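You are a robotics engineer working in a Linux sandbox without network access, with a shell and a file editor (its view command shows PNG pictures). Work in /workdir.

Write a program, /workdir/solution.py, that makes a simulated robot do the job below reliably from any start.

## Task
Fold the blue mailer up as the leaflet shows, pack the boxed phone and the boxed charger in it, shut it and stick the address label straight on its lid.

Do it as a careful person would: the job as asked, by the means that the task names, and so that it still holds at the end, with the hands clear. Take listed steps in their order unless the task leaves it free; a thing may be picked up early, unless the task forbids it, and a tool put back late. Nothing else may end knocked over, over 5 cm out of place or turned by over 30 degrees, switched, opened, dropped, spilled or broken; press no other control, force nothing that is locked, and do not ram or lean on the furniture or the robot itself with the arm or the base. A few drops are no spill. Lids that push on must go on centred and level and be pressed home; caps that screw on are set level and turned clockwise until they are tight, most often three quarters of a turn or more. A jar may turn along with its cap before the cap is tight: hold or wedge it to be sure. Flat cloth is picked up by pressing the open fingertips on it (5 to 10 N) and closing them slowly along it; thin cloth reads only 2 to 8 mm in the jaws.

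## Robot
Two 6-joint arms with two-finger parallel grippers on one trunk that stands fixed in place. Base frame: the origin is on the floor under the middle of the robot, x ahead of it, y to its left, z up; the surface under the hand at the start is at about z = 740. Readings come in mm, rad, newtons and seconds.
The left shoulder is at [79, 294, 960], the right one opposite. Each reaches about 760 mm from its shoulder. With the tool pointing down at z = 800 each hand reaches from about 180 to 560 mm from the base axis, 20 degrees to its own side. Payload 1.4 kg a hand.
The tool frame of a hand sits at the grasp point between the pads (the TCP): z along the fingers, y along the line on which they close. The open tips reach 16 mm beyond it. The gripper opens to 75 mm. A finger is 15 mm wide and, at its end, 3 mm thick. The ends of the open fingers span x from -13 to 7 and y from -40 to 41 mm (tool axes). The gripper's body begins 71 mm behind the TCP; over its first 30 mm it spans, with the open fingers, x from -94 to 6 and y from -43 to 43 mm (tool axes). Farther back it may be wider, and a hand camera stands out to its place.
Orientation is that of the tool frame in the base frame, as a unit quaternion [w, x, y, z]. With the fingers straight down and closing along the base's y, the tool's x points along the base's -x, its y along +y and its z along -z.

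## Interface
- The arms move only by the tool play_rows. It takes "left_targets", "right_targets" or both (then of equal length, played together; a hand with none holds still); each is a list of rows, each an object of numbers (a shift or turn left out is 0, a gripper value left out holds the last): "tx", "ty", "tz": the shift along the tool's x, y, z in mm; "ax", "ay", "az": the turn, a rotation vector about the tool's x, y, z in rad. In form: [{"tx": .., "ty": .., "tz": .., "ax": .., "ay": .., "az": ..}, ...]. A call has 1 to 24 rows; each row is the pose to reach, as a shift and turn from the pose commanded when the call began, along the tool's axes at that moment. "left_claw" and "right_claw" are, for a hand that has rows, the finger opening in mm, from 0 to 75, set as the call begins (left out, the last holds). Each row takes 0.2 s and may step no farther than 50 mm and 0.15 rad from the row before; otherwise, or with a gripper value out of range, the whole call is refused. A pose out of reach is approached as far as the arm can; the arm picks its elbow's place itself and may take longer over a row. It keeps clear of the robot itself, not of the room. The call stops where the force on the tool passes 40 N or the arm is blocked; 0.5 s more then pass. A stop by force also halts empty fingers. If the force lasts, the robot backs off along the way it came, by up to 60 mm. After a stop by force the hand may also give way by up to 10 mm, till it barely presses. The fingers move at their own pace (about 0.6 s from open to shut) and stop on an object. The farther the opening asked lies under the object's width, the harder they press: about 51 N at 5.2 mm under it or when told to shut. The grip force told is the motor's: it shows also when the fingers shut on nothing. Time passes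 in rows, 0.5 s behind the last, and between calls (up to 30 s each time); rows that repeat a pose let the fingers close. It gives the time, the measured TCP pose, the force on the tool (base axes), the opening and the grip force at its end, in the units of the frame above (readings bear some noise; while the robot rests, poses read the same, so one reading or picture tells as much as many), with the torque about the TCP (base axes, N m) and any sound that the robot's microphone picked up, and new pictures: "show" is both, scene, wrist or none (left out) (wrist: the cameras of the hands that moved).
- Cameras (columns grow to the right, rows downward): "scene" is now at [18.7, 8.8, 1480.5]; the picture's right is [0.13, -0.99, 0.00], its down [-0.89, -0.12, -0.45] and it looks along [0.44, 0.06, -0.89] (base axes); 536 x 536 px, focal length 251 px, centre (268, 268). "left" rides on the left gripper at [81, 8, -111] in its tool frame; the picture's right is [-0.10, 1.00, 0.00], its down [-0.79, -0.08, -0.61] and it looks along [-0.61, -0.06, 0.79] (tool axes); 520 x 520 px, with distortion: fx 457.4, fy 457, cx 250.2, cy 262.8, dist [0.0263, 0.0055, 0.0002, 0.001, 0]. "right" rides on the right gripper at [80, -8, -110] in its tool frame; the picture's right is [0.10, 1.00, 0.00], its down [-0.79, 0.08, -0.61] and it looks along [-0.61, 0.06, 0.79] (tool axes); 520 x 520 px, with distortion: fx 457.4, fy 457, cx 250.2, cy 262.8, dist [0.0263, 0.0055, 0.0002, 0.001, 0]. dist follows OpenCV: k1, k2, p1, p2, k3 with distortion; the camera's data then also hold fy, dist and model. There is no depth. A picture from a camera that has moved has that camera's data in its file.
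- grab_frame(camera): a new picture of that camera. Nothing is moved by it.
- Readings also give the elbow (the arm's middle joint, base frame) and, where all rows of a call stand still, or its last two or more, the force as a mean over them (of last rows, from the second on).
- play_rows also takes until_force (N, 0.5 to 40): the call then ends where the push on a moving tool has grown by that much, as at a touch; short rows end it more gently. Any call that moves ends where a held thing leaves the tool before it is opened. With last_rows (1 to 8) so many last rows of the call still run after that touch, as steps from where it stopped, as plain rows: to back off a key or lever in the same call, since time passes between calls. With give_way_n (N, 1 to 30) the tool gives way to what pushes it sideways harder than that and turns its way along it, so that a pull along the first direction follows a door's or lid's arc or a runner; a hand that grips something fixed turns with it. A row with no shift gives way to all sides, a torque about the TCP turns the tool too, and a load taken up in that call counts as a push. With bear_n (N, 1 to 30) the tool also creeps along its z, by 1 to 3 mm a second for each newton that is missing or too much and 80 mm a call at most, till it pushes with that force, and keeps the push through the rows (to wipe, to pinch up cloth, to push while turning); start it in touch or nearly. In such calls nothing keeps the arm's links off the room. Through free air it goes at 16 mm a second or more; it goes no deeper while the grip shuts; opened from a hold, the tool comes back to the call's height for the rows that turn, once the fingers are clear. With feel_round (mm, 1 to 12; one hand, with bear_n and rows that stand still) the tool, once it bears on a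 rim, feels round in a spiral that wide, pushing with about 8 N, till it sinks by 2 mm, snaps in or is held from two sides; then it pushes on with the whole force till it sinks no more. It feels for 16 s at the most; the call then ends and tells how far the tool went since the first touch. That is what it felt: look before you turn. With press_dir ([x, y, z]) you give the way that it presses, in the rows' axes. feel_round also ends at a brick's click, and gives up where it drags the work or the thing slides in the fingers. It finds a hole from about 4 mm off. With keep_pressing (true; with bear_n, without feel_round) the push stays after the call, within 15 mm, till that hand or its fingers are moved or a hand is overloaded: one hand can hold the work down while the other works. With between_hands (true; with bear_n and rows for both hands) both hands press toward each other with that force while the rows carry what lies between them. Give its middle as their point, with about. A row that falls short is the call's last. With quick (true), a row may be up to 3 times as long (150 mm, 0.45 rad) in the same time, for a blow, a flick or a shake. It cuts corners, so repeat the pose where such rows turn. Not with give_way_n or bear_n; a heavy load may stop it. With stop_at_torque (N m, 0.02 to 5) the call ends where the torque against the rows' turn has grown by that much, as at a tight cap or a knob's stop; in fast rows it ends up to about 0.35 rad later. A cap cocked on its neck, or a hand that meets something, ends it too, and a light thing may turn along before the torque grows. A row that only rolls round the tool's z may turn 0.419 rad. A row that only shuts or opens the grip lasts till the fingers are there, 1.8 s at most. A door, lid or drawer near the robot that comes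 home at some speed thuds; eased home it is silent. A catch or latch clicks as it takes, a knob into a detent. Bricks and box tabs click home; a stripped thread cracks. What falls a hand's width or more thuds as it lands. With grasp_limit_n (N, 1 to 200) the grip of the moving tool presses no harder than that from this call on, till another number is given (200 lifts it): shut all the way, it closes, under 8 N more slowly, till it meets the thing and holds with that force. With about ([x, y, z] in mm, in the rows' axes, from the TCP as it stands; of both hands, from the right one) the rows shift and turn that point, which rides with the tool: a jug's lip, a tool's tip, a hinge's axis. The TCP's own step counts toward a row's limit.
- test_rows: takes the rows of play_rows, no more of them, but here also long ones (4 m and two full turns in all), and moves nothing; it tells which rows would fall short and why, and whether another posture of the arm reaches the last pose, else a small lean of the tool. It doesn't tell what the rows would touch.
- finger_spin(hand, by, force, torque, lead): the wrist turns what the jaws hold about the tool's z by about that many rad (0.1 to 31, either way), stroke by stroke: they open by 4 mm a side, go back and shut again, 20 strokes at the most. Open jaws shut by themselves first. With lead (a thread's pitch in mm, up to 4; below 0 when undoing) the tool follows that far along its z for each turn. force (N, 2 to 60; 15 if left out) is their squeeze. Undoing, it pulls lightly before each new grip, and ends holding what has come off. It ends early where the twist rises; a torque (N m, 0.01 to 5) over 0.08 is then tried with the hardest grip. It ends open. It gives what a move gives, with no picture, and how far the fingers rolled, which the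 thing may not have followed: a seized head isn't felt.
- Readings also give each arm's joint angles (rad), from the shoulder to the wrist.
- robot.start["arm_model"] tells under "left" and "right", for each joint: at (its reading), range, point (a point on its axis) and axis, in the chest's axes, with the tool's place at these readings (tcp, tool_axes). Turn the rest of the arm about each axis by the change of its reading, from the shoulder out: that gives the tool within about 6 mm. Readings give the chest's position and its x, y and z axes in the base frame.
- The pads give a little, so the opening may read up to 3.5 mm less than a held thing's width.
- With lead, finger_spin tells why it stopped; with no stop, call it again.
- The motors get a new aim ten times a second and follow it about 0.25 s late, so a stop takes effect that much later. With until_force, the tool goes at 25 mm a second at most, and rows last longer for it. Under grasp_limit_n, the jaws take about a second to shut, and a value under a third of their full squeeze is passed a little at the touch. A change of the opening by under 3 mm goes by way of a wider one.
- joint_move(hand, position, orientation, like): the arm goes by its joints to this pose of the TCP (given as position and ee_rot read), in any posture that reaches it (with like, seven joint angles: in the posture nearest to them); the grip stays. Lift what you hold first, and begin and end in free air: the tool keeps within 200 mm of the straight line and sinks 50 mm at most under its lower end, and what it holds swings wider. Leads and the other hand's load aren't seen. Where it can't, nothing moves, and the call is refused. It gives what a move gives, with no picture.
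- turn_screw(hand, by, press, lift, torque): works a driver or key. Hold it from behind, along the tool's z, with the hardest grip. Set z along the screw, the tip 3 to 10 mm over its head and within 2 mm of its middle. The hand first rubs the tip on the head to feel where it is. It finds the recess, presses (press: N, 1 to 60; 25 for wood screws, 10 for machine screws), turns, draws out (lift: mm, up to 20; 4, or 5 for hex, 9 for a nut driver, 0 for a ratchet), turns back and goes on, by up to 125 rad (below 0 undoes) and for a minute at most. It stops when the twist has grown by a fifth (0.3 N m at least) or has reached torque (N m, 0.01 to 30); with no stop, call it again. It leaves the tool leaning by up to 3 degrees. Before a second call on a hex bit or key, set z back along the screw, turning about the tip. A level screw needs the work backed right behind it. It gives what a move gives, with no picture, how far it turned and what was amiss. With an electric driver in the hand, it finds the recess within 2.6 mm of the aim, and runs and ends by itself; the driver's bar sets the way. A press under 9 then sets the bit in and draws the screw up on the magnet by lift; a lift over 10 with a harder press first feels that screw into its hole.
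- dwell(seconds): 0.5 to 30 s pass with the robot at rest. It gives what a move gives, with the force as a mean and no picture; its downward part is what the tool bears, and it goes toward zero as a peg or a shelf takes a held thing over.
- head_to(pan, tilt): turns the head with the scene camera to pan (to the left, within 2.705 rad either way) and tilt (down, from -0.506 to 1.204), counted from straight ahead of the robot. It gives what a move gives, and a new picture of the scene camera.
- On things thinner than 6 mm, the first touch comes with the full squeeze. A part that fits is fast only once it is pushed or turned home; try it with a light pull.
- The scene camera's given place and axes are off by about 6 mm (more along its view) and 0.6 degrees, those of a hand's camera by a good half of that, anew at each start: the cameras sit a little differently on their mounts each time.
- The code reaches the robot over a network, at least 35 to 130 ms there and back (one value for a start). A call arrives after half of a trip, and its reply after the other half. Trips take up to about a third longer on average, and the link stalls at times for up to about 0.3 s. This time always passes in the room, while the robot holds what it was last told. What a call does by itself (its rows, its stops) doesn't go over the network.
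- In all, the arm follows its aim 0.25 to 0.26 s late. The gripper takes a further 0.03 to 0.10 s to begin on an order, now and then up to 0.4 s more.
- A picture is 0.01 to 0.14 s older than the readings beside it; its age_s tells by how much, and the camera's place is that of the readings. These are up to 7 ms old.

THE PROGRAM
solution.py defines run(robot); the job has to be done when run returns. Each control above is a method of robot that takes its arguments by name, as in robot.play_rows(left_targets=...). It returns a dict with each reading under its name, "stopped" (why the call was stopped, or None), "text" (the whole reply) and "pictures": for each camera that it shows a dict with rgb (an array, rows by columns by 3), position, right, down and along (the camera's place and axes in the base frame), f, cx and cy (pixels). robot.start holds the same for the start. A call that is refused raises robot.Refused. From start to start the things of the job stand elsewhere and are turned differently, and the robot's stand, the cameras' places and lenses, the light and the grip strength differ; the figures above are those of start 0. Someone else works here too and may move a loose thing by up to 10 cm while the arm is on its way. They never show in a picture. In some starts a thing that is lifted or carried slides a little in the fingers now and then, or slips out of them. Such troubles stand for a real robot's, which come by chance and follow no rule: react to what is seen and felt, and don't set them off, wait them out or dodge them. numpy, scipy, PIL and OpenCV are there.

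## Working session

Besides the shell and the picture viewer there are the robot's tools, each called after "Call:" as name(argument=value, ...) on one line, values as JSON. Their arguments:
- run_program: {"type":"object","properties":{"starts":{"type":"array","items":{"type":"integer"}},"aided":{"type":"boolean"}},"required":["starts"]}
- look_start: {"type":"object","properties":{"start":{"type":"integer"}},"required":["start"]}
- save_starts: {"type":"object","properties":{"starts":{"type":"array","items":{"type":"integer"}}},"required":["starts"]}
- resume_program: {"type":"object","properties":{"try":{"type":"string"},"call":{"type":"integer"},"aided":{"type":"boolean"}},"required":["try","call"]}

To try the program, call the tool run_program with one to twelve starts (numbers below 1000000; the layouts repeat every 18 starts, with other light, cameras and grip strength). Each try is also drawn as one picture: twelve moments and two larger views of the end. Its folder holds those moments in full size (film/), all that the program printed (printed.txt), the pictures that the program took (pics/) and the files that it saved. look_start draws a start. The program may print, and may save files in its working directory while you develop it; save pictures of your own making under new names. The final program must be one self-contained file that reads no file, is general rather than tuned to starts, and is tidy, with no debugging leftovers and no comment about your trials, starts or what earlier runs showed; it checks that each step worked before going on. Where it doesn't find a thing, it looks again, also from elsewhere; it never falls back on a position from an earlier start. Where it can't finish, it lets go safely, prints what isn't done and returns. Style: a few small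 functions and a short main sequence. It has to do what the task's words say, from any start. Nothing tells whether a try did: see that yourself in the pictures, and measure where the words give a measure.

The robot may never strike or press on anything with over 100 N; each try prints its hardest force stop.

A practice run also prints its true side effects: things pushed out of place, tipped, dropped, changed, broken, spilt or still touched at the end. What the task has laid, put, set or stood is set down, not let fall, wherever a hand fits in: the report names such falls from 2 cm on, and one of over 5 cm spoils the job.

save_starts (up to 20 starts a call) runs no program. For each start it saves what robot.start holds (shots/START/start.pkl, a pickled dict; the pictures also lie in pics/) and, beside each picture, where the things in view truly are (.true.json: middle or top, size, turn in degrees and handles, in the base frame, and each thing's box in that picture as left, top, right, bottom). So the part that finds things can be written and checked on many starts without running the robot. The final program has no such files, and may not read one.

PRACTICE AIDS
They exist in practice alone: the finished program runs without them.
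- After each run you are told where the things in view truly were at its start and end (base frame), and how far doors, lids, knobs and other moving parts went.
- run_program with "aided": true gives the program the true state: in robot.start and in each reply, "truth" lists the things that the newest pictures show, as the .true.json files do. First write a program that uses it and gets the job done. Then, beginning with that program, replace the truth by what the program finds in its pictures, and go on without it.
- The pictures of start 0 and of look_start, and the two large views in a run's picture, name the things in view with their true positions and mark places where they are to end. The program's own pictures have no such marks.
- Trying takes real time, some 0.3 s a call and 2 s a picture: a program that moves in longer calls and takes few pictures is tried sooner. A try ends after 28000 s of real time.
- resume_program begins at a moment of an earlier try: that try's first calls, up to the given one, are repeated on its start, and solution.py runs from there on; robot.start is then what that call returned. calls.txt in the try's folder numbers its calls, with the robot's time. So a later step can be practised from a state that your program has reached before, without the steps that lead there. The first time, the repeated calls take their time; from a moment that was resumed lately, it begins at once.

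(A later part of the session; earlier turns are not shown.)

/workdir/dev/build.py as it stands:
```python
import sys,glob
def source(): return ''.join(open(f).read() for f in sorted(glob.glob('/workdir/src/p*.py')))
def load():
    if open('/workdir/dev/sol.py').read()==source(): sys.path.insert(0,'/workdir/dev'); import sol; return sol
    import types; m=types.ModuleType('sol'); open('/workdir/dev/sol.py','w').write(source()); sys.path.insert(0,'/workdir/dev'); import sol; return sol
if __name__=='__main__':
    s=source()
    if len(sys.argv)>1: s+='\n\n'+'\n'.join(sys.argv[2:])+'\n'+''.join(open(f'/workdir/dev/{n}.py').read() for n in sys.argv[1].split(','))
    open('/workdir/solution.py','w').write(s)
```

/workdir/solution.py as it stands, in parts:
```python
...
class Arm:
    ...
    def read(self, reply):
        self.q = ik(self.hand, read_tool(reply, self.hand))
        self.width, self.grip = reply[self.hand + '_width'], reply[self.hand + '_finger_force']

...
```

```bash
cd /workdir; cat dev/h.py; cat dev/ov2.sh dev/sl.sh; python3 dev/build.py h "TRUTH=0" "TRIES=4"; python3 -c "import ast;ast.parse(open('solution.py').read())"; nproc; tail -5 solution.py
```

```text
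# ---- dev harness (options set above: UNTIL, RESUME, TRUTH, ...)
import sys, os, pickle, time, traceback, copy
np.set_printoptions(precision=1, suppress=True, linewidth=250)
OPT = lambda k, d=None: globals().get(k, d)
LOG = open('log.txt', 'w', buffering=1)
def log(*a): print(*a, file=LOG)
AB = {'front wall':'F','back wall':'B','lid':'Lid','tuck flap':'Tk','left front ear':'lfe','right front ear':'rfe','left back ear':'lbe','right back ear':'rbe','left outer wall':'lo','left wall top':'lt','left inner wall':'li','right outer wall':'ro','right wall top':'rt','right inner wall':'ri','left lid wing':'lw','right lid wing':'rw'}
KEY = {'front wall':'front','back wall':'back','lid':'lid','tuck flap':'tuck',**{f'{h} {a}':(b,s) for h,s in SIDE.items() for a,b in (('front ear','front ear'),('back ear','back ear'),('outer wall','outer'),('wall top','top'),('inner wall','inner'),('lid wing','wing'))}}
SHORT = {KEY[k]: v for k, v in AB.items()}
def show(A): return ' '.join(f'{SHORT[k]}={v:.0f}' for k, v in A.items() if abs(v) > 1.5)
class Spy:
    def __init__(s, robot):
        s.r, s.n, s.start, s.Refused, s.T, s.fresh, s.cell, s.clock = robot, 0, robot.start, robot.Refused, {}, {}, None, 0
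        s.note(robot.start)
    def note(s, r):
        s.fresh = {t['name']: t for t in r.get('truth', [])}
        for n, t in s.fresh.items():
            if not n.startswith('blue') and n in s.T:
                a, b = (np.array(x.get('centre', x.get('top', NIL))) for x in (t, s.T[n]))
                if np.abs(a - b).max() > 8 and not (s.cell and max(a.width for a in s.cell.arms.values() if a.grip > 15 or a is s.cell.arms['left']) and any(a.grip > 15 and a.width > 30 for a in s.cell.arms.values())): log('   MOVED', s.n, n, b, '->', a, t.get('yaw'))
        s.T.update(s.fresh); s.clock = r.get('clock', s.clock)
    def __getattr__(s, name):
        def f(**kw):
            try: r = getattr(s.r, name)(**kw)
            except s.Refused as e: s.n += 1; log('   REFUSED', s.n, name, e); raise
            s.n += 1; s.note(r); s.last = r
            extra = [l for l in r['text'].split('\n') if not l.startswith(('left_', 'right_', 'chest', 'head', 'clock', 'taken', 'stops so')) and 'joints allow' not in l]
            if extra: log('   !', s.n, extra)
            return r
        return f
    def angles(s): return {KEY[n[12:]]: t['now'] for n, t in s.T.items() if n[12:] in KEY and n.startswith('blue')}
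    def pose(s):
        m = s.T.get('blue mailer')
        if not m: return None
        P, Q = [(0, 0)], [m['centre'][:2]]
        for n, p in (('front wall', (-51.6, 0)), ('back wall', (51.6, 0)), ('left outer wall', (0, 93.2)), ('right outer wall', (0, -93.2))):
            if 'blue mailer ' + n in s.fresh: P.append(p); Q.append(s.fresh['blue mailer ' + n]['pivot'][:2])
        P, Q = np.array(P, float), np.array(Q, float); a = m['yaw'] + 90; H = (P - P.mean(0)).T @ (Q - Q.mean(0))
        if len(P) > 3: a = np.degrees(np.arctan2(H[0, 1] - H[1, 0], H[0, 0] + H[1, 1]))
        return on_table(*(Q.mean(0) - turn(Z, a)[:2, :2] @ P.mean(0)), a)
    def state(s):
        M = s.pose()
        return '' if M is None else f"M[{M[0,3]:.0f} {M[1,3]:.0f} {heading(M):.1f}]" + (f" t{s.T['blue mailer']['tilt']:.0f}" if s.T['blue mailer']['tilt'] > .5 else '') + ' ' + show(s.angles())
def caller():
    names = [f.name + ':' + str(f.lineno) for f in traceback.extract_stack() if f.name not in ('move', 'play', 'go', 'logged', '_move', 'caller', '<lambda>', 'traced') and f.filename == __file__]
    return '/'.join(n.split(':')[0] for n in names[-2:-1]) + '/' + names[-1]
_move = Rig.move
def logged(cell, paths, **kw):
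    try: _move(cell, paths, **kw)
    finally:
      for hand in paths:
        a = cell.arms[hand]; dump('servo.pkl', (cell.robot.n, hand, caller(), a.goal_q, a.q, ik(hand, a.aim), a.way, a.wrench, kw, cell.robot.last[hand + '_contact_force']))
        M = inv(cell.mailer.pose); p, g = apply(M @ a.pose, 16 * Z), apply(M @ a.goal, 16 * Z)
        log(f'{cell.robot.n:3d} {caller():28s} {hand[0]} {p} e{p-g} w{a.width:.0f} g{a.grip:.0f} r{np.linalg.norm(cell.robot.last[hand+"_contact_force"]):.0f} |', cell.robot.state())
        if OPT('FILM') and any(k in caller() for k in FILM): cell.robot.grab_frame(camera='scene'); cell.robot.grab_frame(camera=hand)
Rig.move = logged
def dump(name, data):
    with open(name, 'ab') as f: pickle.dump(data, f)
def bare(view):
    v = copy.copy(view); v.__dict__ = {k: x for k, x in view.__dict__.items() if k in ('name', 'picture', 'given', 'mount', 'q', 'way', 'camera', 'tint')}
    return v.__dict__
def pose_err(P, M): return f'[{P[0,3]-M[0,3]:.1f} {P[1,3]-M[1,3]:.1f} {heading(P)-heading(M):.1f}]'
_track = track
def track(cell, views, doubt=()):
    t = time.process_time(); rob = cell.robot; pose, A = _track(cell, views, doubt); TA, TM = rob.angles(), rob.pose()
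    dump('looks.pkl', dict(n=rob.n, views=[bare(v) for v in views], pose=cell.mailer.pose, angles=dict(cell.angles), doubt=list(doubt), TA=TA, TM=TM, T=rob.T, held=cell.held, arms={h: a.shape for h, a in cell.arms.items()}))
    if TM is None: log(f'{rob.n:3d}   TRACK', pose[:2, 3], f'{heading(pose):.1f}', show(A)); return pose, A
    log(f'{rob.n:3d}   TRACK {[v.name[0] for v in views]} err', pose_err(pose, TM), ' '.join(f'{SHORT[k]}:{A[k]:.0f}/{v:.0f}' for k, v in TA.items() if abs(A[k] - v) > 3 or k in doubt), f'({time.process_time()-t:.1f}s)')
    if OPT('TRUTH'):
        A = {**A, **TA}
        if gap(pose, TM) @ [1, 100] > 9 or TRUTH > 1: pose = TM
    return pose, A
_calibrate = calibrate
def calibrate(cell, views):
    t = time.process_time(); dump('cal.pkl', dict(views=[bare(v) for v in views], pose=cell.mailer.pose, TM=cell.robot.pose(), start=cell.robot.start))
    r = _calibrate(cell, views); TM = cell.robot.pose()
    log('    CAL', r, TM is not None and pose_err(cell.mailer.pose, TM), f'({time.process_time()-t:.1f}s)'); return r
def keep(cell, k, what):
    rob = cell.robot; cell.robot = None
    dump('states.pkl', dict(k=k, what=what, n=rob.n, cell=pickle.dumps(cell.__dict__ | dict(arms={h: a.__dict__ for h, a in cell.arms.items()}, mailer=cell.mailer.__dict__, label=cell.label.__dict__, goods=[g.__dict__ for g in cell.goods])), T=rob.T, start=rob.start if k == 0 or OPT('RESUME') else None))
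    cell.robot = rob
def records(path):
    with open(path, 'rb') as f:
        while f.peek(1): yield pickle.load(f)
def restore(rob):
    global RESUME
    if isinstance(RESUME, dict): RESUME = RESUME[int(os.getcwd().split('start')[-1].split('_')[0])]
    all_ = list(records(f'/workdir/runs/{RESUME[0]}/states.pkl')); st = [s for s in all_ if s['n'] == RESUME[1]][-1]
    rob.start, rob.n, rob.T = all_[0]['start'], st['n'], st['T']; cell = Cell(rob); d = pickle.loads(st['cell'])
    for h, a in d.pop('arms').items(): cell.arms[h].__dict__.update(a)
    for t, x in zip([cell.mailer, cell.label, *cell.goods], [d.pop('mailer'), d.pop('label'), *d.pop('goods')]): t.__dict__.update(x)
    cell.__dict__.update(d, robot=rob); return cell, st['k']
class Enough(Exception): pass
def _init(s, *a):
    Exception.__init__(s, *a); log('   TROUBLE', *a)
Trouble.__init__ = _init
_find_thing = find_thing
def find_thing(view, thing, *a):
    pose, score = _find_thing(view, thing, *a); log('      find', view.name, thing.name, pose[:3, 3], f'{heading(pose):.0f} score {score:.2f}'); return pose, score
def run(robot):
    rob = Spy(robot); t0 = time.time(); what = 'prepare'
    cell, first = restore(rob) if OPT('RESUME') else (Cell(rob), -1)
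    rob.cell = cell
    try:
        if first < 0: prepare(cell)
        if OPT('experiment'): keep(cell, max(first, 0), 'exp'); log('=== exp', rob.n); experiment(cell); raise Enough
        for k, (what, *task) in enumerate(job(cell)):
            if k < first: continue
            keep(cell, k, what); log(f'=== {k} {what} (call {rob.n}, clock {rob.clock:.0f}, real {time.time()-t0:.0f}, cpu {time.process_time():.0f})', rob.state())
            if k == OPT('UNTIL'): raise Enough
            step(cell, *task, **({'tries': TRIES} if OPT('TRIES') else {}))
        what = 'END'
    except Enough: pass
    except Exception as e:
        log(traceback.format_exc()); what += ' FAILED ' + repr(e)
        with suppress(Exception): let_go(cell)
    keep(cell, 99, 'stop'); log('=== stop', what, rob.state(), [t for n, t in rob.T.items() if 'label' in n]); print(what, rob.n, rob.state())
#!/bin/bash
# ov2.sh RUN [starts]: per step: first call, number of tries (TRACK lines), troubles
R=$1; shift
for d in $(if [ $# -gt 0 ]; then for s in $@; do echo /workdir/runs/${R}_start$s; done; else ls -d /workdir/runs/${R}_start*; fi); do python3 - $d <<'PY'
import sys,re
d=sys.argv[1]; out=[]; last=None
for l in open(d+'/log.txt'):
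    m=re.match(r'=== (\d+) .*\(call (\d+), clock (\d+)',l)
    if m: out.append(f'| {m[1]}@{m[2]}')
    elif 'TROUBLE' in l: out.append('T<'+re.sub(r"Trouble|stopped in row \d+ |the |\(readings.*|[()']",'',l.split('TROUBLE')[1].strip())[:44]+'>')
    elif l.startswith('=== stop'): out.append('|| '+re.sub(r'\(.*\)','',l[9:].split(' M[')[0].strip())[:60])
    elif 'TRACK' in l and out and 'approach' not in l: out[-1]+='.'
    elif 'REFUSED' in l: out.append('REFUSED')
print(d.split('_')[-1],' '.join(out))
PY
done
#!/bin/bash
# sl.sh RUN START FROM_CALL TO_CALL 'angles regex' [drop regex]: compact log of a call range, with only some angles
awk -v a=$3 -v b=$4 '($1+0>=a && $1+0<=b) || ($1=="!" && $2+0>=a && $2+0<=b)' /workdir/runs/$1_start$2/log.txt | grep -v "${6:-/travel:\|/press:\|/lift:}" | python3 -c "
import sys,re
for l in sys.stdin:
    l=re.sub(r' +',' ',l.strip()).replace('[ ','[').replace(' ]',']').replace('step/','')
    l=re.sub(r' (\w+)=-?\d+',lambda m:m.group(0) if re.fullmatch('$5',m.group(1)) else '',l)
    l=re.sub(r'(-?\d+)\.(\d?)(?=[ \]])',lambda m:str(round(float(m.group(0)))),l)
    print(l[:170])"
2
    except Enough: pass
    except Exception as e:
        log(traceback.format_exc()); what += ' FAILED ' + repr(e)
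        with suppress(Exception): let_go(cell)
    keep(cell, 99, 'stop'); log('=== stop', what, rob.state(), [t for n, t in rob.T.items() if 'label' in n]); print(what, rob.n, rob.state())
```

Call:
run_program(starts=[36,37,39,42,44,45,47,49,50,51,52,53], aided=true)

```text
start 36: the program ran to its end; ended at 1490 s after 747 calls; force stops 0; side effects: none; picture: runs/095_start36/film.png
truly, at the start (base frame, mm): blue mailer middle [376.0, 36.0, 741.0], turned -86.0 degrees; boxed phone middle [547.0, -158.0, 749.0], turned 46.0 degrees; blue mailer inside top [380.0, 37.0, 743.0], turned -86.0 degrees; boxed charger middle [366.0, -279.0, 750.0], turned 77.0 degrees; address label middle [414.0, 384.0, 815.0], turned -90.0 degrees; blue mailer right inner wall middle [391.0, -157.0, 741.0], turned to -0.0 degrees (shut 90.0, open 0.0); blue mailer right wall top middle [388.0, -123.0, 741.0], turned to -0.0 degrees (shut 90.0, open 0.0); blue mailer right outer wall middle [385.0, -88.0, 741.0], turned to -0.0 degrees (shut 90.0, open 0.0); blue mailer right front ear middle [303.0, -82.0, 741.0], turned to -0.0 degrees (shut 90.0, open 0.0); blue mailer right back ear middle [466.0, -70.0, 741.0], turned to 0.0 degrees (shut 90.0, open 0.0); blue mailer left front ear middle [286.0, 142.0, 741.0], turned to -0.0 degrees (shut 90.0, open 0.0); blue mailer front wall middle [293.0, 30.0, 741.0], turned to 0.0 degrees (shut 90.0, open 0.0); blue mailer left outer wall middle [366.0, 161.0, 741.0], turned to -0.0 degrees (shut 90.0, open 0.0); blue mailer right lid wing middle [548.0, -56.0, 741.0], turned to 0.0 degrees (shut 90.0, open 0.0); blue mailer left wall top middle [363.0, 196.0, 741.0], turned to -0.0 degrees (shut 90.0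, open 0.0); blue mailer back wall middle [459.0, 43.0, 741.0], turned to -0.0 degrees (shut 90.0, open 0.0)
truly, at the end (base frame, mm): blue mailer middle [264.0, -33.0, 741.0], turned -84.0 degrees; address label middle [260.0, -39.0, 809.0], turned -83.0 degrees; blue mailer right wall top middle [274.0, -123.0, 806.0], turned to 56.6 degrees (shut 90.0, open 0.0); blue mailer right front ear middle [227.0, -127.0, 779.0], turned to 89.4 degrees (shut 90.0, open 0.0); blue mailer right outer wall middle [274.0, -126.0, 773.0], turned to 89.1 degrees (shut 90.0, open 0.0); blue mailer right inner wall middle [273.0, -110.0, 779.0], turned to 104.2 degrees (shut 90.0, open 0.0); blue mailer right lid wing middle [294.0, -105.0, 783.0], turned to 107.9 degrees (shut 90.0, open 0.0); blue mailer right back ear middle [314.0, -118.0, 778.0], turned to 89.1 degrees (shut 90.0, open 0.0); blue mailer left wall top middle [254.0, 58.0, 807.0], turned to 55.7 degrees (shut 90.0, open 0.0); label feeder middle [457.0, 384.0, 777.0], turned -90.0 degrees; blue mailer left back ear middle [295.0, 62.0, 778.0], turned to 89.1 degrees (shut 90.0, open 0.0); blue mailer left outer wall middle [254.0, 61.0, 773.0], turned to 89.1 degrees (shut 90.0, open 0.0); blue mailer left front ear middle [207.0, 52.0, 779.0], turned to 89.4 degrees (shut 90.0, open 0.0); blue mailer lid middle [288.0, -30.0, 805.0], turned to 105.3 degrees (shut 90.0, open 0.0); blue mailer left lid wing middle [278.0, 44.0, 783.0], turned to 108.0 degrees (shut 90.0, open 0.0); blue mailer left inner wall middle [256.0, 45.0, 780.0], turned to 105.1 degrees (shut 90.0, open 0.0)
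truly, parts that move: blue mailer right inner wall turns from 90 (shut) to 0 (open) degrees: -0 at the start, -0.7 to 110.1 on the way, 104.2 at the end; blue mailer right wall top turns from 90 (shut) to 0 (open) degrees: -0 at the start, -0.5 to 86 on the way, 56.6 at the end; blue mailer right outer wall turns from 90 (shut) to 0 (open) degrees: -0 at the start, -0.8 to 92.3 on the way, 89.1 at the end; blue mailer right front ear turns from 90 (shut) to 0 (open) degrees: -0 at the start, -21.5 to 163 on the way, 89.4 at the end; blue mailer right back ear turns from 90 (shut) to 0 (open) degrees: 0 at the start, -27.6 to 163.7 on the way, 89.1 at the end; blue mailer left front ear turns from 90 (shut) to 0 (open) degrees: -0 at the start, -21.5 to 162.5 on the way, 89.4 at the end; blue mailer front wall turns from 90 (shut) to 0 (open) degrees: 0 at the start, 0 to 147.1 on the way, 59.4 at the end; blue mailer left outer wall turns from 90 (shut) to 0 (open) degrees: -0 at the start, -0 to 92.8 on the way, 89.1 at the end
END 747 M[264 -33 6.0] ri=104 rt=57 ro=89 rfe=89 rbe=89 lfe=89 F=59 lo=89 rw=108 lt=56 B=70 li=105 Lid=105 lbe=89 lw=108 Tk=54

start 37: the program ran to its end; ended at 1084 s after 510 calls; force stops 0; side effects: none; picture: runs/095_start37/film.png
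truly, at the start (base frame, mm): blue mailer middle [463.0, 248.0, 741.0], turned -98.0 degrees; boxed phone middle [478.0, -124.0, 749.0], turned -39.0 degrees; blue mailer inside top [467.0, 248.0, 743.0], turned -98.0 degrees; boxed charger middle [563.0, 17.0, 750.0], turned 147.0 degrees; address label middle [390.0, 582.0, 815.0], turned -79.0 degrees; blue mailer right inner wall middle [437.0, 56.0, 741.0], turned to -0.0 degrees (shut 90.0, open 0.0); blue mailer right front ear middle [367.0, 148.0, 741.0], turned to -0.0 degrees (shut 90.0, open 0.0); blue mailer right wall top middle [441.0, 90.0, 741.0], turned to -0.0 degrees (shut 90.0, open 0.0); blue mailer front wall middle [381.0, 259.0, 741.0], turned to 0.0 degrees (shut 90.0, open 0.0); blue mailer right outer wall middle [446.0, 124.0, 741.0], turned to -0.0 degrees (shut 90.0, open 0.0); blue mailer left front ear middle [398.0, 371.0, 741.0], turned to -0.0 degrees (shut 90.0, open 0.0); blue mailer right back ear middle [529.0, 126.0, 741.0], turned to 0.0 degrees (shut 90.0, open 0.0); blue mailer left outer wall middle [480.0, 372.0, 741.0], turned to 0.0 degrees (shut 90.0, open 0.0); blue mailer left wall top middle [485.0, 407.0, 741.0], turned to -0.0 degrees (shut 90.0, open 0.0); blue mailer back wall middle [546.0, 237.0, 741.0], turned to -0.0 degrees (shut 90.0, open 0.0); blue mailer left inner wall middle [490.0, 440.0, 742.0], turned to -0.0 degrees (shut 90.0, open 0.0)
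truly, at the end (base frame, mm): blue mailer middle [366.0, 59.0, 741.0], turned -89.0 degrees; boxed phone middle [388.0, -275.0, 749.0], turned -39.0 degrees; blue mailer inside top [370.0, 59.0, 743.0], turned -89.0 degrees; boxed charger middle [504.0, -195.0, 750.0], turned 147.0 degrees; address label middle [390.0, 582.0, 815.0], turned -79.0 degrees; blue mailer left lid wing middle [427.0, 165.0, 854.0], turned to 3.8 degrees (shut 90.0, open 0.0); blue mailer right lid wing middle [430.0, -45.0, 854.0], turned to 7.0 degrees (shut 90.0, open 0.0); blue mailer left inner wall middle [364.0, 211.0, 796.0], turned to 81.8 degrees (shut 90.0, open 0.0); blue mailer tuck flap middle [440.0, 60.0, 931.0], turned to -1.2 degrees (shut 90.0, open 0.0); blue mailer left wall top middle [364.0, 214.0, 765.0], turned to 0.2 degrees (shut 90.0, open 0.0); blue mailer left back ear middle [397.0, 152.0, 774.0], turned to 82.1 degrees (shut 90.0, open 0.0); blue mailer right back ear middle [401.0, -33.0, 774.0], turned to 83.3 degrees (shut 90.0, open 0.0); blue mailer left front ear middle [331.0, 151.0, 775.0], turned to 83.4 degrees (shut 90.0, open 0.0); blue mailer lid middle [431.0, 60.0, 854.0], turned to -0.1 degrees (shut 90.0, open 0.0); blue mailer right front ear middle [334.0, -35.0, 775.0], turned to 80.8 degrees (shut 90.0, open 0.0); blue mailer left outer wall middle [364.0, 182.0, 753.0], turned to 20.4 degrees (shut 90.0, open 0.0)
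truly, parts that move: blue mailer right inner wall turns from 90 (shut) to 0 (open) degrees: -0 at the start, -0.2 to 0.6 on the way, 0.2 at the end; blue mailer right front ear turns from 90 (shut) to 0 (open) degrees: -0 at the start, -20.8 to 159.6 on the way, 80.8 at the end; blue mailer right wall top turns from 90 (shut) to 0 (open) degrees: -0 at the start, -0.5 to -0 on the way, -0.3 at the end; blue mailer front wall turns from 90 (shut) to 0 (open) degrees: 0 at the start, 0 to 146.9 on the way, 81 at the end; blue mailer right outer wall turns from 90 (shut) to 0 (open) degrees: -0 at the start, -0.9 to 1 on the way, 0.1 at the end; blue mailer left front ear turns from 90 (shut) to 0 (open) degrees: -0 at the start, -20.8 to 162.4 on the way, 83.4 at the end; blue mailer right back ear turns from 90 (shut) to 0 (open) degrees: 0 at the start, -27.8 to 162.1 on the way, 83.3 at the end; blue mailer left outer wall turns from 90 (shut) to 0 (open) degrees: 0 at the start, -0.1 to 64.1 on the way, 20.4 at the end
fold the left wall FAILED Trouble('it does not work') 510 M[366 59 1.0] rfe=81 F=81 lfe=83 rbe=83 lo=20 B=84 li=82 rw=7 lbe=82 lw=4

start 39: the program ran to its end; ended at 1578 s after 818 calls; force stops 0; side effects: none; picture: runs/095_start39/film.png
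truly, at the start (base frame, mm): blue mailer middle [367.0, 50.0, 741.0], turned -96.0 degrees; boxed phone middle [354.0, -320.0, 749.0], turned 104.0 degrees; blue mailer inside top [371.0, 50.0, 743.0], turned -96.0 degrees; boxed charger middle [474.0, -181.0, 750.0], turned -45.0 degrees; address label middle [468.0, 358.0, 815.0], turned -101.0 degrees; blue mailer right inner wall middle [347.0, -143.0, 741.0], turned to -0.0 degrees (shut 90.0, open 0.0); blue mailer right wall top middle [351.0, -109.0, 741.0], turned to -0.0 degrees (shut 90.0, open 0.0); blue mailer right outer wall middle [354.0, -74.0, 741.0], turned to -0.0 degrees (shut 90.0, open 0.0); blue mailer right front ear middle [274.0, -53.0, 741.0], turned to -0.0 degrees (shut 90.0, open 0.0); blue mailer right back ear middle [437.0, -70.0, 741.0], turned to 0.0 degrees (shut 90.0, open 0.0); blue mailer front wall middle [285.0, 59.0, 741.0], turned to 0.0 degrees (shut 90.0, open 0.0); blue mailer right lid wing middle [520.0, -71.0, 741.0], turned to 0.0 degrees (shut 90.0, open 0.0); blue mailer back wall middle [450.0, 41.0, 741.0], turned to -0.0 degrees (shut 90.0, open 0.0); label feeder middle [510.0, 350.0, 777.0], turned -101.0 degrees; blue mailer left inner wall middle [387.0, 243.0, 741.0], turned to -0.0 degrees (shut 90.0, open 0.0); blue mailer lid middle [531.0, 33.0, 741.0], turned to -0.0 degrees (shut 90.0, open 0.0)
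truly, at the end (base frame, mm): blue mailer middle [425.0, 110.0, 741.0], turned -77.0 degrees; boxed phone middle [431.0, 112.0, 752.0], turned -167.0 degrees; blue mailer inside top [429.0, 111.0, 743.0], turned -77.0 degrees; boxed charger middle [458.0, 115.0, 772.0], turned 13.0 degrees; address label middle [469.0, 100.0, 841.0], turned -77.0 degrees; blue mailer left wall top middle [405.0, 199.0, 807.0], turned to 50.4 degrees (shut 90.0, open 0.0); blue mailer left lid wing middle [429.0, 194.0, 825.0], turned to 93.9 degrees (shut 90.0, open 0.0); blue mailer tuck flap middle [407.0, 106.0, 871.0], turned to 67.0 degrees (shut 90.0, open 0.0); blue mailer left front ear middle [358.0, 188.0, 779.0], turned to 89.6 degrees (shut 90.0, open 0.0); blue mailer left outer wall middle [404.0, 202.0, 773.0], turned to 89.3 degrees (shut 90.0, open 0.0); blue mailer left inner wall middle [408.0, 186.0, 780.0], turned to 108.6 degrees (shut 90.0, open 0.0); blue mailer left back ear middle [444.0, 207.0, 777.0], turned to 89.1 degrees (shut 90.0, open 0.0); blue mailer lid middle [464.0, 119.0, 840.0], turned to 57.8 degrees (shut 90.0, open 0.0); blue mailer front wall middle [358.0, 95.0, 768.0], turned to 57.9 degrees (shut 90.0, open 0.0); label feeder middle [510.0, 350.0, 777.0], turned -101.0 degrees; blue mailer back wall middle [485.0, 124.0, 772.0], turned to 71.5 degrees (shut 90.0, open 0.0)
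truly, parts that move: blue mailer right inner wall turns from 90 (shut) to 0 (open) degrees: -0 at the start, -0 to 110.8 on the way, 108.6 at the end; blue mailer right wall top turns from 90 (shut) to 0 (open) degrees: -0 at the start, -1.3 to 88.3 on the way, 50.5 at the end; blue mailer right outer wall turns from 90 (shut) to 0 (open) degrees: -0 at the start, -0.2 to 92.5 on the way, 89.3 at the end; blue mailer right front ear turns from 90 (shut) to 0 (open) degrees: -0 at the start, -23.1 to 159.1 on the way, 89.6 at the end; blue mailer right back ear turns from 90 (shut) to 0 (open) degrees: 0 at the start, -27.1 to 164.2 on the way, 89.1 at the end; blue mailer front wall turns from 90 (shut) to 0 (open) degrees: 0 at the start, 0 to 147.9 on the way, 57.9 at the end; blue mailer right lid wing turns from 90 (shut) to 0 (open) degrees: 0 at the start, 0 to 172 on the way, 94 at the end; blue mailer back wall turns from 90 (shut) to 0 (open) degrees: -0 at the start, -0.4 to 147.9 on the way, 71.5 at the end
stick the label on FAILED Trouble('the hands cannot get clear, or a thing is lost') 818 M[425 110 13.0] ri=109 rt=50 ro=89 rfe=90 rbe=89 F=58 rw=94 B=72 li=109 Lid=58 lfe=90 lo=89 lt=50 lbe=89 Tk=67 lw=94

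start 42: the program ran to its end; ended at 1215 s after 582 calls; force stops 2, the hardest at 40 N; side effects: none; picture: runs/095_start42/film.png
truly, at the start (base frame, mm): blue mailer middle [364.0, 65.0, 741.0], turned -57.0 degrees; boxed phone middle [240.0, -214.0, 749.0], turned -38.0 degrees; blue mailer inside top [367.0, 67.0, 743.0], turned -57.0 degrees; boxed charger middle [351.0, -260.0, 750.0], turned 174.0 degrees; address label middle [397.0, 407.0, 815.0], turned -68.0 degrees; blue mailer left back ear middle [371.0, 203.0, 741.0], turned to 0.0 degrees (shut 90.0, open 0.0); blue mailer left outer wall middle [296.0, 169.0, 741.0], turned to -0.0 degrees (shut 90.0, open 0.0); blue mailer left wall top middle [277.0, 199.0, 741.0], turned to -0.0 degrees (shut 90.0, open 0.0); blue mailer left inner wall middle [258.0, 227.0, 741.0], turned to -0.0 degrees (shut 90.0, open 0.0); blue mailer left lid wing middle [444.0, 242.0, 741.0], turned to 0.0 degrees (shut 90.0, open 0.0); blue mailer right front ear middle [357.0, -74.0, 741.0], turned to -0.0 degrees (shut 90.0, open 0.0); blue mailer back wall middle [434.0, 110.0, 741.0], turned to -0.0 degrees (shut 90.0, open 0.0); blue mailer left front ear middle [234.0, 114.0, 741.0], turned to -0.0 degrees (shut 90.0, open 0.0); blue mailer front wall middle [295.0, 19.0, 741.0], turned to 0.0 degrees (shut 90.0, open 0.0); blue mailer lid middle [502.0, 154.0, 741.0], turned to -0.0 degrees (shut 90.0, open 0.0); blue mailer right outer wall middle [432.0, -40.0, 741.0], turned to -0.0 degrees (shut 90.0, open 0.0)
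truly, at the end (base frame, mm): blue mailer middle [349.0, 56.0, 741.0], turned -88.0 degrees; boxed phone middle [245.0, -214.0, 749.0], turned -39.0 degrees; blue mailer inside top [353.0, 56.0, 743.0], turned -88.0 degrees; boxed charger middle [351.0, -260.0, 750.0], turned 174.0 degrees; address label middle [397.0, 407.0, 815.0], turned -68.0 degrees; blue mailer left lid wing middle [411.0, 163.0, 854.0], turned to 1.1 degrees (shut 90.0, open 0.0); blue mailer right lid wing middle [412.0, -47.0, 854.0], turned to 12.8 degrees (shut 90.0, open 0.0); blue mailer left inner wall middle [344.0, 232.0, 781.0], turned to 50.6 degrees (shut 90.0, open 0.0); blue mailer tuck flap middle [424.0, 58.0, 931.0], turned to -1.3 degrees (shut 90.0, open 0.0); blue mailer left back ear middle [379.0, 150.0, 774.0], turned to 80.8 degrees (shut 90.0, open 0.0); blue mailer left wall top middle [344.0, 215.0, 753.0], turned to 2.9 degrees (shut 90.0, open 0.0); blue mailer right back ear middle [385.0, -39.0, 774.0], turned to 74.5 degrees (shut 90.0, open 0.0); blue mailer lid middle [414.0, 58.0, 854.0], turned to 0.1 degrees (shut 90.0, open 0.0); blue mailer left front ear middle [314.0, 147.0, 773.0], turned to 85.4 degrees (shut 90.0, open 0.0); blue mailer right front ear middle [319.0, -39.0, 773.0], turned to 79.3 degrees (shut 90.0, open 0.0); blue mailer right inner wall middle [354.0, -138.0, 742.0], turned to 0.0 degrees (shut 90.0, open 0.0)
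truly, parts that move: blue mailer left back ear turns from 90 (shut) to 0 (open) degrees: 0 at the start, -26.7 to 164.3 on the way, 80.8 at the end; blue mailer left outer wall turns from 90 (shut) to 0 (open) degrees: -0 at the start, -0.1 to 28.1 on the way, 9.8 at the end; blue mailer left wall top turns from 90 (shut) to 0 (open) degrees: -0 at the start, -0.9 to 15.4 on the way, 2.9 at the end; blue mailer left inner wall turns from 90 (shut) to 0 (open) degrees: -0 at the start, -0.1 to 55.8 on the way, 50.6 at the end; blue mailer left lid wing turns from 90 (shut) to 0 (open) degrees: 0 at the start, 0 to 14.5 on the way, 1.1 at the end; blue mailer right front ear turns from 90 (shut) to 0 (open) degrees: -0 at the start, -22.1 to 156.7 on the way, 79.3 at the end; blue mailer back wall turns from 90 (shut) to 0 (open) degrees: -0 at the start, -0.4 to 147.8 on the way, 82.9 at the end; blue mailer left front ear turns from 90 (shut) to 0 (open) degrees: -0 at the start, -22.1 to 165.4 on the way, 85.4 at the end
fold the left wall FAILED Trouble('it does not work') 582 M[349 56 2.0] lbe=81 lo=10 lt=3 li=51 rfe=79 B=83 lfe=85 F=85 rbe=74 rw=13

start 44: the program ran to its end; ended at 2398 s after 1283 calls; force stops 4, the hardest at 42 N; side effects: none; picture: runs/095_start44/film.png
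truly, at the start (base frame, mm): blue mailer middle [440.0, 92.0, 741.0], turned -70.0 degrees; boxed phone middle [627.0, -104.0, 749.0], turned -108.0 degrees; blue mailer inside top [443.0, 93.0, 743.0], turned -70.0 degrees; boxed charger middle [430.0, -237.0, 750.0], turned 1.0 degrees; blue mailer left wall top middle [385.0, 242.0, 741.0], turned to 0.0 degrees (shut 90.0, open 0.0); blue mailer left outer wall middle [397.0, 209.0, 741.0], turned to 0.0 degrees (shut 90.0, open 0.0); blue mailer left inner wall middle [373.0, 274.0, 741.0], turned to 0.0 degrees (shut 90.0, open 0.0); blue mailer left front ear middle [324.0, 169.0, 741.0], turned to -0.0 degrees (shut 90.0, open 0.0); blue mailer left back ear middle [478.0, 225.0, 741.0], turned to 0.0 degrees (shut 90.0, open 0.0); blue mailer front wall middle [362.0, 63.0, 742.0], turned to 0.0 degrees (shut 90.0, open 0.0); blue mailer right front ear middle [402.0, -42.0, 742.0], turned to -0.0 degrees (shut 90.0, open 0.0); blue mailer back wall middle [518.0, 120.0, 741.0], turned to 0.0 degrees (shut 90.0, open 0.0); blue mailer left lid wing middle [558.0, 247.0, 741.0], turned to 0.0 degrees (shut 90.0, open 0.0); blue mailer lid middle [594.0, 148.0, 741.0], turned to -0.0 degrees (shut 90.0, open 0.0); blue mailer right outer wall middle [482.0, -26.0, 742.0], turned to -0.0 degrees (shut 90.0, open 0.0); blue mailer right wall top middle [494.0, -59.0, 742.0], turned to -0.0 degrees (shut 90.0, open 0.0)
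truly, at the end (base frame, mm): blue mailer middle [400.0, 44.0, 741.0], turned -93.0 degrees; address label middle [414.0, 22.0, 804.0], turned -93.0 degrees; blue mailer left wall top middle [405.0, 134.0, 805.0], turned to 83.5 degrees (shut 90.0, open 0.0); blue mailer left front ear middle [371.0, 135.0, 774.0], turned to 89.8 degrees (shut 90.0, open 0.0); blue mailer left outer wall middle [405.0, 137.0, 773.0], turned to 89.6 degrees (shut 90.0, open 0.0); blue mailer left inner wall middle [404.0, 130.0, 775.0], turned to 95.8 degrees (shut 90.0, open 0.0); blue mailer left lid wing middle [416.0, 126.0, 779.0], turned to 89.1 degrees (shut 90.0, open 0.0); blue mailer left back ear middle [438.0, 132.0, 774.0], turned to 89.8 degrees (shut 90.0, open 0.0); blue mailer right wall top middle [396.0, -46.0, 805.0], turned to 83.6 degrees (shut 90.0, open 0.0); blue mailer front wall middle [345.0, 47.0, 772.0], turned to 82.2 degrees (shut 90.0, open 0.0); blue mailer tuck flap middle [356.0, 46.0, 772.0], turned to 77.9 degrees (shut 90.0, open 0.0); blue mailer lid middle [411.0, 44.0, 802.0], turned to 100.4 degrees (shut 90.0, open 0.0); blue mailer right front ear middle [363.0, -44.0, 774.0], turned to 89.6 degrees (shut 90.0, open 0.0); blue mailer right outer wall middle [396.0, -49.0, 773.0], turned to 89.5 degrees (shut 90.0, open 0.0); label feeder middle [456.0, 510.0, 777.0], turned -69.0 degrees; blue mailer right inner wall middle [396.0, -42.0, 775.0], turned to 95.7 degrees (shut 90.0, open 0.0)
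truly, parts that move: blue mailer left wall top turns from 90 (shut) to 0 (open) degrees: 0 at the start, -1.2 to 89.3 on the way, 83.5 at the end; blue mailer left outer wall turns from 90 (shut) to 0 (open) degrees: 0 at the start, 0 to 114.5 on the way, 89.6 at the end; blue mailer left inner wall turns from 90 (shut) to 0 (open) degrees: 0 at the start, -0.1 to 112 on the way, 95.8 at the end; blue mailer left front ear turns from 90 (shut) to 0 (open) degrees: -0 at the start, -21.3 to 157.3 on the way, 89.8 at the end; blue mailer left back ear turns from 90 (shut) to 0 (open) degrees: 0 at the start, -26.4 to 169.3 on the way, 89.8 at the end; blue mailer front wall turns from 90 (shut) to 0 (open) degrees: 0 at the start, 0 to 147 on the way, 82.2 at the end; blue mailer right front ear turns from 90 (shut) to 0 (open) degrees: -0 at the start, -21.3 to 169.4 on the way, 89.6 at the end; blue mailer back wall turns from 90 (shut) to 0 (open) degrees: 0 at the start, -0.3 to 147.4 on the way, 82.2 at the end
stick the label on FAILED Trouble('the hands cannot get clear, or a thing is lost') 1283 M[400 44 -2.7] lt=84 lo=90 li=96 lfe=90 lbe=90 F=82 rfe=90 B=82 lw=89 Lid=100 ro=90 rt=84 ri=96 rbe=90 Tk=78 rw=89

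start 45: the program ran to its end; ended at 1286 s after 621 calls; force stops 3, the hardest at 50 N; side effects: none; picture: runs/095_start45/film.png
truly, at the start (base frame, mm): blue mailer middle [317.0, 37.0, 741.0], turned -120.0 degrees; boxed phone middle [257.0, -281.0, 749.0], turned -20.0 degrees; blue mailer inside top [320.0, 35.0, 743.0], turned -120.0 degrees; boxed charger middle [465.0, -353.0, 750.0], turned 142.0 degrees; address label middle [405.0, 331.0, 815.0], turned -70.0 degrees; blue mailer left front ear middle [303.0, 176.0, 741.0], turned to -0.0 degrees (shut 90.0, open 0.0); blue mailer front wall middle [245.0, 79.0, 741.0], turned to 0.0 degrees (shut 90.0, open 0.0); blue mailer left outer wall middle [379.0, 145.0, 741.0], turned to -0.0 degrees (shut 90.0, open 0.0); blue mailer left wall top middle [397.0, 175.0, 741.0], turned to -0.0 degrees (shut 90.0, open 0.0); blue mailer left inner wall middle [414.0, 205.0, 741.0], turned to -0.0 degrees (shut 90.0, open 0.0); blue mailer left back ear middle [444.0, 93.0, 741.0], turned to 0.0 degrees (shut 90.0, open 0.0); blue mailer back wall middle [388.0, -5.0, 741.0], turned to -0.0 degrees (shut 90.0, open 0.0); blue mailer right front ear middle [189.0, -19.0, 741.0], turned to -0.0 degrees (shut 90.0, open 0.0); blue mailer right outer wall middle [254.0, -71.0, 741.0], turned to -0.0 degrees (shut 90.0, open 0.0); blue mailer right inner wall middle [219.0, -130.0, 741.0], turned to -0.0 degrees (shut 90.0, open 0.0); blue mailer right wall top middle [236.0, -101.0, 741.0], turned to -0.0 degrees (shut 90.0, open 0.0)
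truly, at the end (base frame, mm): blue mailer middle [369.0, 4.0, 741.0], turned -93.0 degrees; boxed phone middle [263.0, -397.0, 749.0], turned -20.0 degrees; blue mailer inside top [373.0, 4.0, 743.0], turned -93.0 degrees; boxed charger middle [438.0, -321.0, 750.0], turned 143.0 degrees; address label middle [405.0, 331.0, 815.0], turned -70.0 degrees; blue mailer right lid wing middle [430.0, -104.0, 853.0], turned to 5.9 degrees (shut 90.0, open 0.0); blue mailer left lid wing middle [441.0, 106.0, 853.0], turned to 5.7 degrees (shut 90.0, open 0.0); blue mailer tuck flap middle [450.0, 0.0, 930.0], turned to -1.3 degrees (shut 90.0, open 0.0); blue mailer left inner wall middle [377.0, 162.0, 785.0], turned to 78.2 degrees (shut 90.0, open 0.0); blue mailer right back ear middle [399.0, -91.0, 775.0], turned to 81.6 degrees (shut 90.0, open 0.0); blue mailer right front ear middle [332.0, -87.0, 774.0], turned to 82.4 degrees (shut 90.0, open 0.0); blue mailer lid middle [438.0, 1.0, 853.0], turned to 0.2 degrees (shut 90.0, open 0.0); blue mailer right inner wall middle [360.0, -190.0, 742.0], turned to 0.0 degrees (shut 90.0, open 0.0); blue mailer right wall top middle [362.0, -156.0, 742.0], turned to -0.1 degrees (shut 90.0, open 0.0); blue mailer left wall top middle [377.0, 163.0, 754.0], turned to 7.7 degrees (shut 90.0, open 0.0); blue mailer left back ear middle [408.0, 96.0, 775.0], turned to 79.8 degrees (shut 90.0, open 0.0)
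truly, parts that move: blue mailer left front ear turns from 90 (shut) to 0 (open) degrees: -0 at the start, -23.3 to 163.7 on the way, 84.3 at the end; blue mailer front wall turns from 90 (shut) to 0 (open) degrees: 0 at the start, 0 to 148 on the way, 82.4 at the end; blue mailer left outer wall turns from 90 (shut) to 0 (open) degrees: -0 at the start, -0 to 67.5 on the way, 10.3 at the end; blue mailer left wall top turns from 90 (shut) to 0 (open) degrees: -0 at the start, -1.6 to 21.9 on the way, 7.7 at the end; blue mailer left inner wall turns from 90 (shut) to 0 (open) degrees: -0 at the start, -0.1 to 154.1 on the way, 78.2 at the end; blue mailer left back ear turns from 90 (shut) to 0 (open) degrees: 0 at the start, -26.7 to 162.6 on the way, 79.8 at the end; blue mailer back wall turns from 90 (shut) to 0 (open) degrees: -0 at the start, -0.4 to 148.1 on the way, 81.3 at the end; blue mailer right front ear turns from 90 (shut) to 0 (open) degrees: -0 at the start, -23.3 to 161.8 on the way, 82.4 at the end
fold the left wall FAILED Trouble('it does not work') 621 M[369 4 -3.0] lfe=84 F=82 lo=10 lt=8 li=78 lbe=80 B=81 rfe=82 rbe=82 rw=6 lw=6

start 47: the program ran to its end; ended at 2571 s after 1262 calls; force stops 8, the hardest at 44 N; side effects: none; picture: runs/095_start47/film.png
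truly, at the start (base frame, mm): blue mailer middle [371.0, 120.0, 741.0], turned -117.0 degrees; boxed phone middle [282.0, -300.0, 749.0], turned 60.0 degrees; blue mailer inside top [374.0, 118.0, 743.0], turned -117.0 degrees; boxed charger middle [437.0, -247.0, 750.0], turned 45.0 degrees; address label middle [394.0, 444.0, 815.0], turned -105.0 degrees; blue mailer right inner wall middle [282.0, -52.0, 741.0], turned to -0.0 degrees (shut 90.0, open 0.0); blue mailer right wall top middle [297.0, -22.0, 741.0], turned to -0.0 degrees (shut 90.0, open 0.0); blue mailer right outer wall middle [313.0, 9.0, 741.0], turned to -0.0 degrees (shut 90.0, open 0.0); blue mailer right back ear middle [391.0, -18.0, 741.0], turned to 0.0 degrees (shut 90.0, open 0.0); blue mailer left front ear middle [350.0, 257.0, 741.0], turned to -0.0 degrees (shut 90.0, open 0.0); blue mailer front wall middle [297.0, 158.0, 741.0], turned to 0.0 degrees (shut 90.0, open 0.0); blue mailer left outer wall middle [428.0, 231.0, 741.0], turned to -0.0 degrees (shut 90.0, open 0.0); blue mailer right lid wing middle [468.0, -49.0, 741.0], turned to 0.0 degrees (shut 90.0, open 0.0); blue mailer left wall top middle [444.0, 262.0, 741.0], turned to -0.0 degrees (shut 90.0, open 0.0); blue mailer right front ear middle [247.0, 57.0, 741.0], turned to -0.0 degrees (shut 90.0, open 0.0); blue mailer left inner wall middle [460.0, 292.0, 741.0], turned to -0.0 degrees (shut 90.0, open 0.0)
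truly, at the end (base frame, mm): blue mailer middle [402.0, 23.0, 741.0], turned -111.0 degrees; boxed phone middle [395.0, 20.0, 752.0], turned 159.0 degrees; address label middle [405.0, -1.0, 809.0], turned -111.0 degrees; label feeder middle [435.0, 432.0, 777.0], turned -105.0 degrees; blue mailer right wall top middle [369.0, -61.0, 805.0], turned to 79.2 degrees (shut 90.0, open 0.0); blue mailer left front ear middle [404.0, 119.0, 774.0], turned to 89.4 degrees (shut 90.0, open 0.0); blue mailer left wall top middle [435.0, 107.0, 805.0], turned to 85.9 degrees (shut 90.0, open 0.0); blue mailer right outer wall middle [368.0, -64.0, 773.0], turned to 89.6 degrees (shut 90.0, open 0.0); blue mailer right front ear middle [338.0, -49.0, 774.0], turned to 89.4 degrees (shut 90.0, open 0.0); blue mailer right lid wing middle [380.0, -56.0, 784.0], turned to 90.1 degrees (shut 90.0, open 0.0); blue mailer left outer wall middle [436.0, 110.0, 773.0], turned to 89.5 degrees (shut 90.0, open 0.0); blue mailer right inner wall middle [370.0, -57.0, 775.0], turned to 100.0 degrees (shut 90.0, open 0.0); blue mailer left inner wall middle [433.0, 104.0, 774.0], turned to 93.4 degrees (shut 90.0, open 0.0); blue mailer left lid wing middle [440.0, 97.0, 784.0], turned to 89.0 degrees (shut 90.0, open 0.0); blue mailer right back ear middle [400.0, -73.0, 774.0], turned to 89.4 degrees (shut 90.0, open 0.0); blue mailer tuck flap middle [360.0, 40.0, 783.0], turned to 82.9 degrees (shut 90.0, open 0.0)
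truly, parts that move: blue mailer right inner wall turns from 90 (shut) to 0 (open) degrees: -0 at the start, -0.1 to 111.8 on the way, 100 at the end; blue mailer right wall top turns from 90 (shut) to 0 (open) degrees: -0 at the start, -1.8 to 83 on the way, 79.2 at the end; blue mailer right outer wall turns from 90 (shut) to 0 (open) degrees: -0 at the start, -0.8 to 96.7 on the way, 89.6 at the end; blue mailer right back ear turns from 90 (shut) to 0 (open) degrees: 0 at the start, -26.9 to 153.3 on the way, 89.4 at the end; blue mailer left front ear turns from 90 (shut) to 0 (open) degrees: -0 at the start, -32.3 to 159.5 on the way, 89.4 at the end; blue mailer front wall turns from 90 (shut) to 0 (open) degrees: 0 at the start, 0 to 150.7 on the way, 82.4 at the end; blue mailer left outer wall turns from 90 (shut) to 0 (open) degrees: -0 at the start, -0 to 93.8 on the way, 89.5 at the end; blue mailer right lid wing turns from 90 (shut) to 0 (open) degrees: 0 at the start, 0 to 172 on the way, 90.1 at the end
END 1262 M[402 23 -21.0] ri=100 rt=79 ro=90 rbe=89 lfe=89 F=82 lo=90 rw=90 lt=86 rfe=89 li=93 B=82 Lid=94 Tk=83 lbe=89 lw=89

start 49: the program ran to its end; ended at 1100 s after 514 calls; force stops 1, the hardest at 40 N; side effects: none; picture: runs/095_start49/film.png
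truly, at the start (base frame, mm): blue mailer middle [410.0, 77.0, 741.0], turned -100.0 degrees; boxed phone middle [329.0, -210.0, 749.0], turned 108.0 degrees; blue mailer inside top [414.0, 76.0, 743.0], turned -100.0 degrees; boxed charger middle [478.0, -219.0, 750.0], turned -45.0 degrees; address label middle [366.0, 457.0, 815.0], turned -85.0 degrees; blue mailer right front ear middle [310.0, -20.0, 741.0], turned to -0.0 degrees (shut 90.0, open 0.0); blue mailer left front ear middle [349.0, 202.0, 741.0], turned to -0.0 degrees (shut 90.0, open 0.0); blue mailer right inner wall middle [376.0, -114.0, 741.0], turned to -0.0 degrees (shut 90.0, open 0.0); blue mailer right wall top middle [382.0, -81.0, 741.0], turned to -0.0 degrees (shut 90.0, open 0.0); blue mailer front wall middle [328.0, 91.0, 741.0], turned to 0.0 degrees (shut 90.0, open 0.0); blue mailer right outer wall middle [388.0, -46.0, 741.0], turned to -0.0 degrees (shut 90.0, open 0.0); blue mailer left outer wall middle [431.0, 200.0, 741.0], turned to -0.0 degrees (shut 90.0, open 0.0); blue mailer left wall top middle [437.0, 234.0, 741.0], turned to -0.0 degrees (shut 90.0, open 0.0); blue mailer left inner wall middle [443.0, 268.0, 741.0], turned to -0.0 degrees (shut 90.0, open 0.0); blue mailer right back ear middle [471.0, -48.0, 741.0], turned to 0.0 degrees (shut 90.0, open 0.0); blue mailer left back ear middle [509.0, 174.0, 741.0], turned to 0.0 degrees (shut 90.0, open 0.0)
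truly, at the end (base frame, mm): blue mailer middle [373.0, 33.0, 741.0], turned -93.0 degrees; boxed phone middle [330.0, -300.0, 749.0], turned 108.0 degrees; blue mailer inside top [377.0, 33.0, 743.0], turned -93.0 degrees; boxed charger middle [479.0, -251.0, 750.0], turned -45.0 degrees; address label middle [366.0, 457.0, 815.0], turned -85.0 degrees; blue mailer right lid wing middle [428.0, -75.0, 854.0], turned to 9.7 degrees (shut 90.0, open 0.0); blue mailer left lid wing middle [441.0, 134.0, 854.0], turned to 5.0 degrees (shut 90.0, open 0.0); blue mailer left inner wall middle [381.0, 189.0, 786.0], turned to 15.7 degrees (shut 90.0, open 0.0); blue mailer tuck flap middle [447.0, 29.0, 931.0], turned to -1.3 degrees (shut 90.0, open 0.0); blue mailer left wall top middle [381.0, 189.0, 752.0], turned to 68.9 degrees (shut 90.0, open 0.0); blue mailer left back ear middle [411.0, 124.0, 774.0], turned to 82.3 degrees (shut 90.0, open 0.0); blue mailer left front ear middle [343.0, 125.0, 775.0], turned to 87.4 degrees (shut 90.0, open 0.0); blue mailer right back ear middle [401.0, -61.0, 774.0], turned to 84.8 degrees (shut 90.0, open 0.0); blue mailer lid middle [438.0, 29.0, 854.0], turned to 0.2 degrees (shut 90.0, open 0.0); blue mailer right front ear middle [333.0, -58.0, 775.0], turned to 83.4 degrees (shut 90.0, open 0.0); blue mailer right inner wall middle [362.0, -161.0, 742.0], turned to 0.1 degrees (shut 90.0, open 0.0)
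truly, parts that move: blue mailer right front ear turns from 90 (shut) to 0 (open) degrees: -0 at the start, -21.3 to 163 on the way, 83.4 at the end; blue mailer left front ear turns from 90 (shut) to 0 (open) degrees: -0 at the start, -21.3 to 168.4 on the way, 87.4 at the end; blue mailer right inner wall turns from 90 (shut) to 0 (open) degrees: -0 at the start, -0 to 0.4 on the way, 0.1 at the end; blue mailer right wall top turns from 90 (shut) to 0 (open) degrees: -0 at the start, -0.4 to 0.2 on the way, -0.2 at the end; blue mailer front wall turns from 90 (shut) to 0 (open) degrees: 0 at the start, 0 to 147.1 on the way, 80.1 at the end; blue mailer right outer wall turns from 90 (shut) to 0 (open) degrees: -0 at the start, -0.8 to 0.9 on the way, 0.1 at the end; blue mailer left outer wall turns from 90 (shut) to 0 (open) degrees: -0 at the start, -0 to 33 on the way, 6.8 at the end; blue mailer left wall top turns from 90 (shut) to 0 (open) degrees: -0 at the start, -1 to 136.9 on the way, 68.9 at the end
fold the left wall FAILED Trouble('it does not work') 514 M[373 33 -3.0] rfe=83 lfe=87 F=80 lo=7 lt=69 li=16 rbe=85 lbe=82 B=83 rw=10 lw=5

start 50: the program ran to its end; ended at 1599 s after 812 calls; force stops 1, the hardest at 40 N; side effects: none; picture: runs/095_start50/film.png
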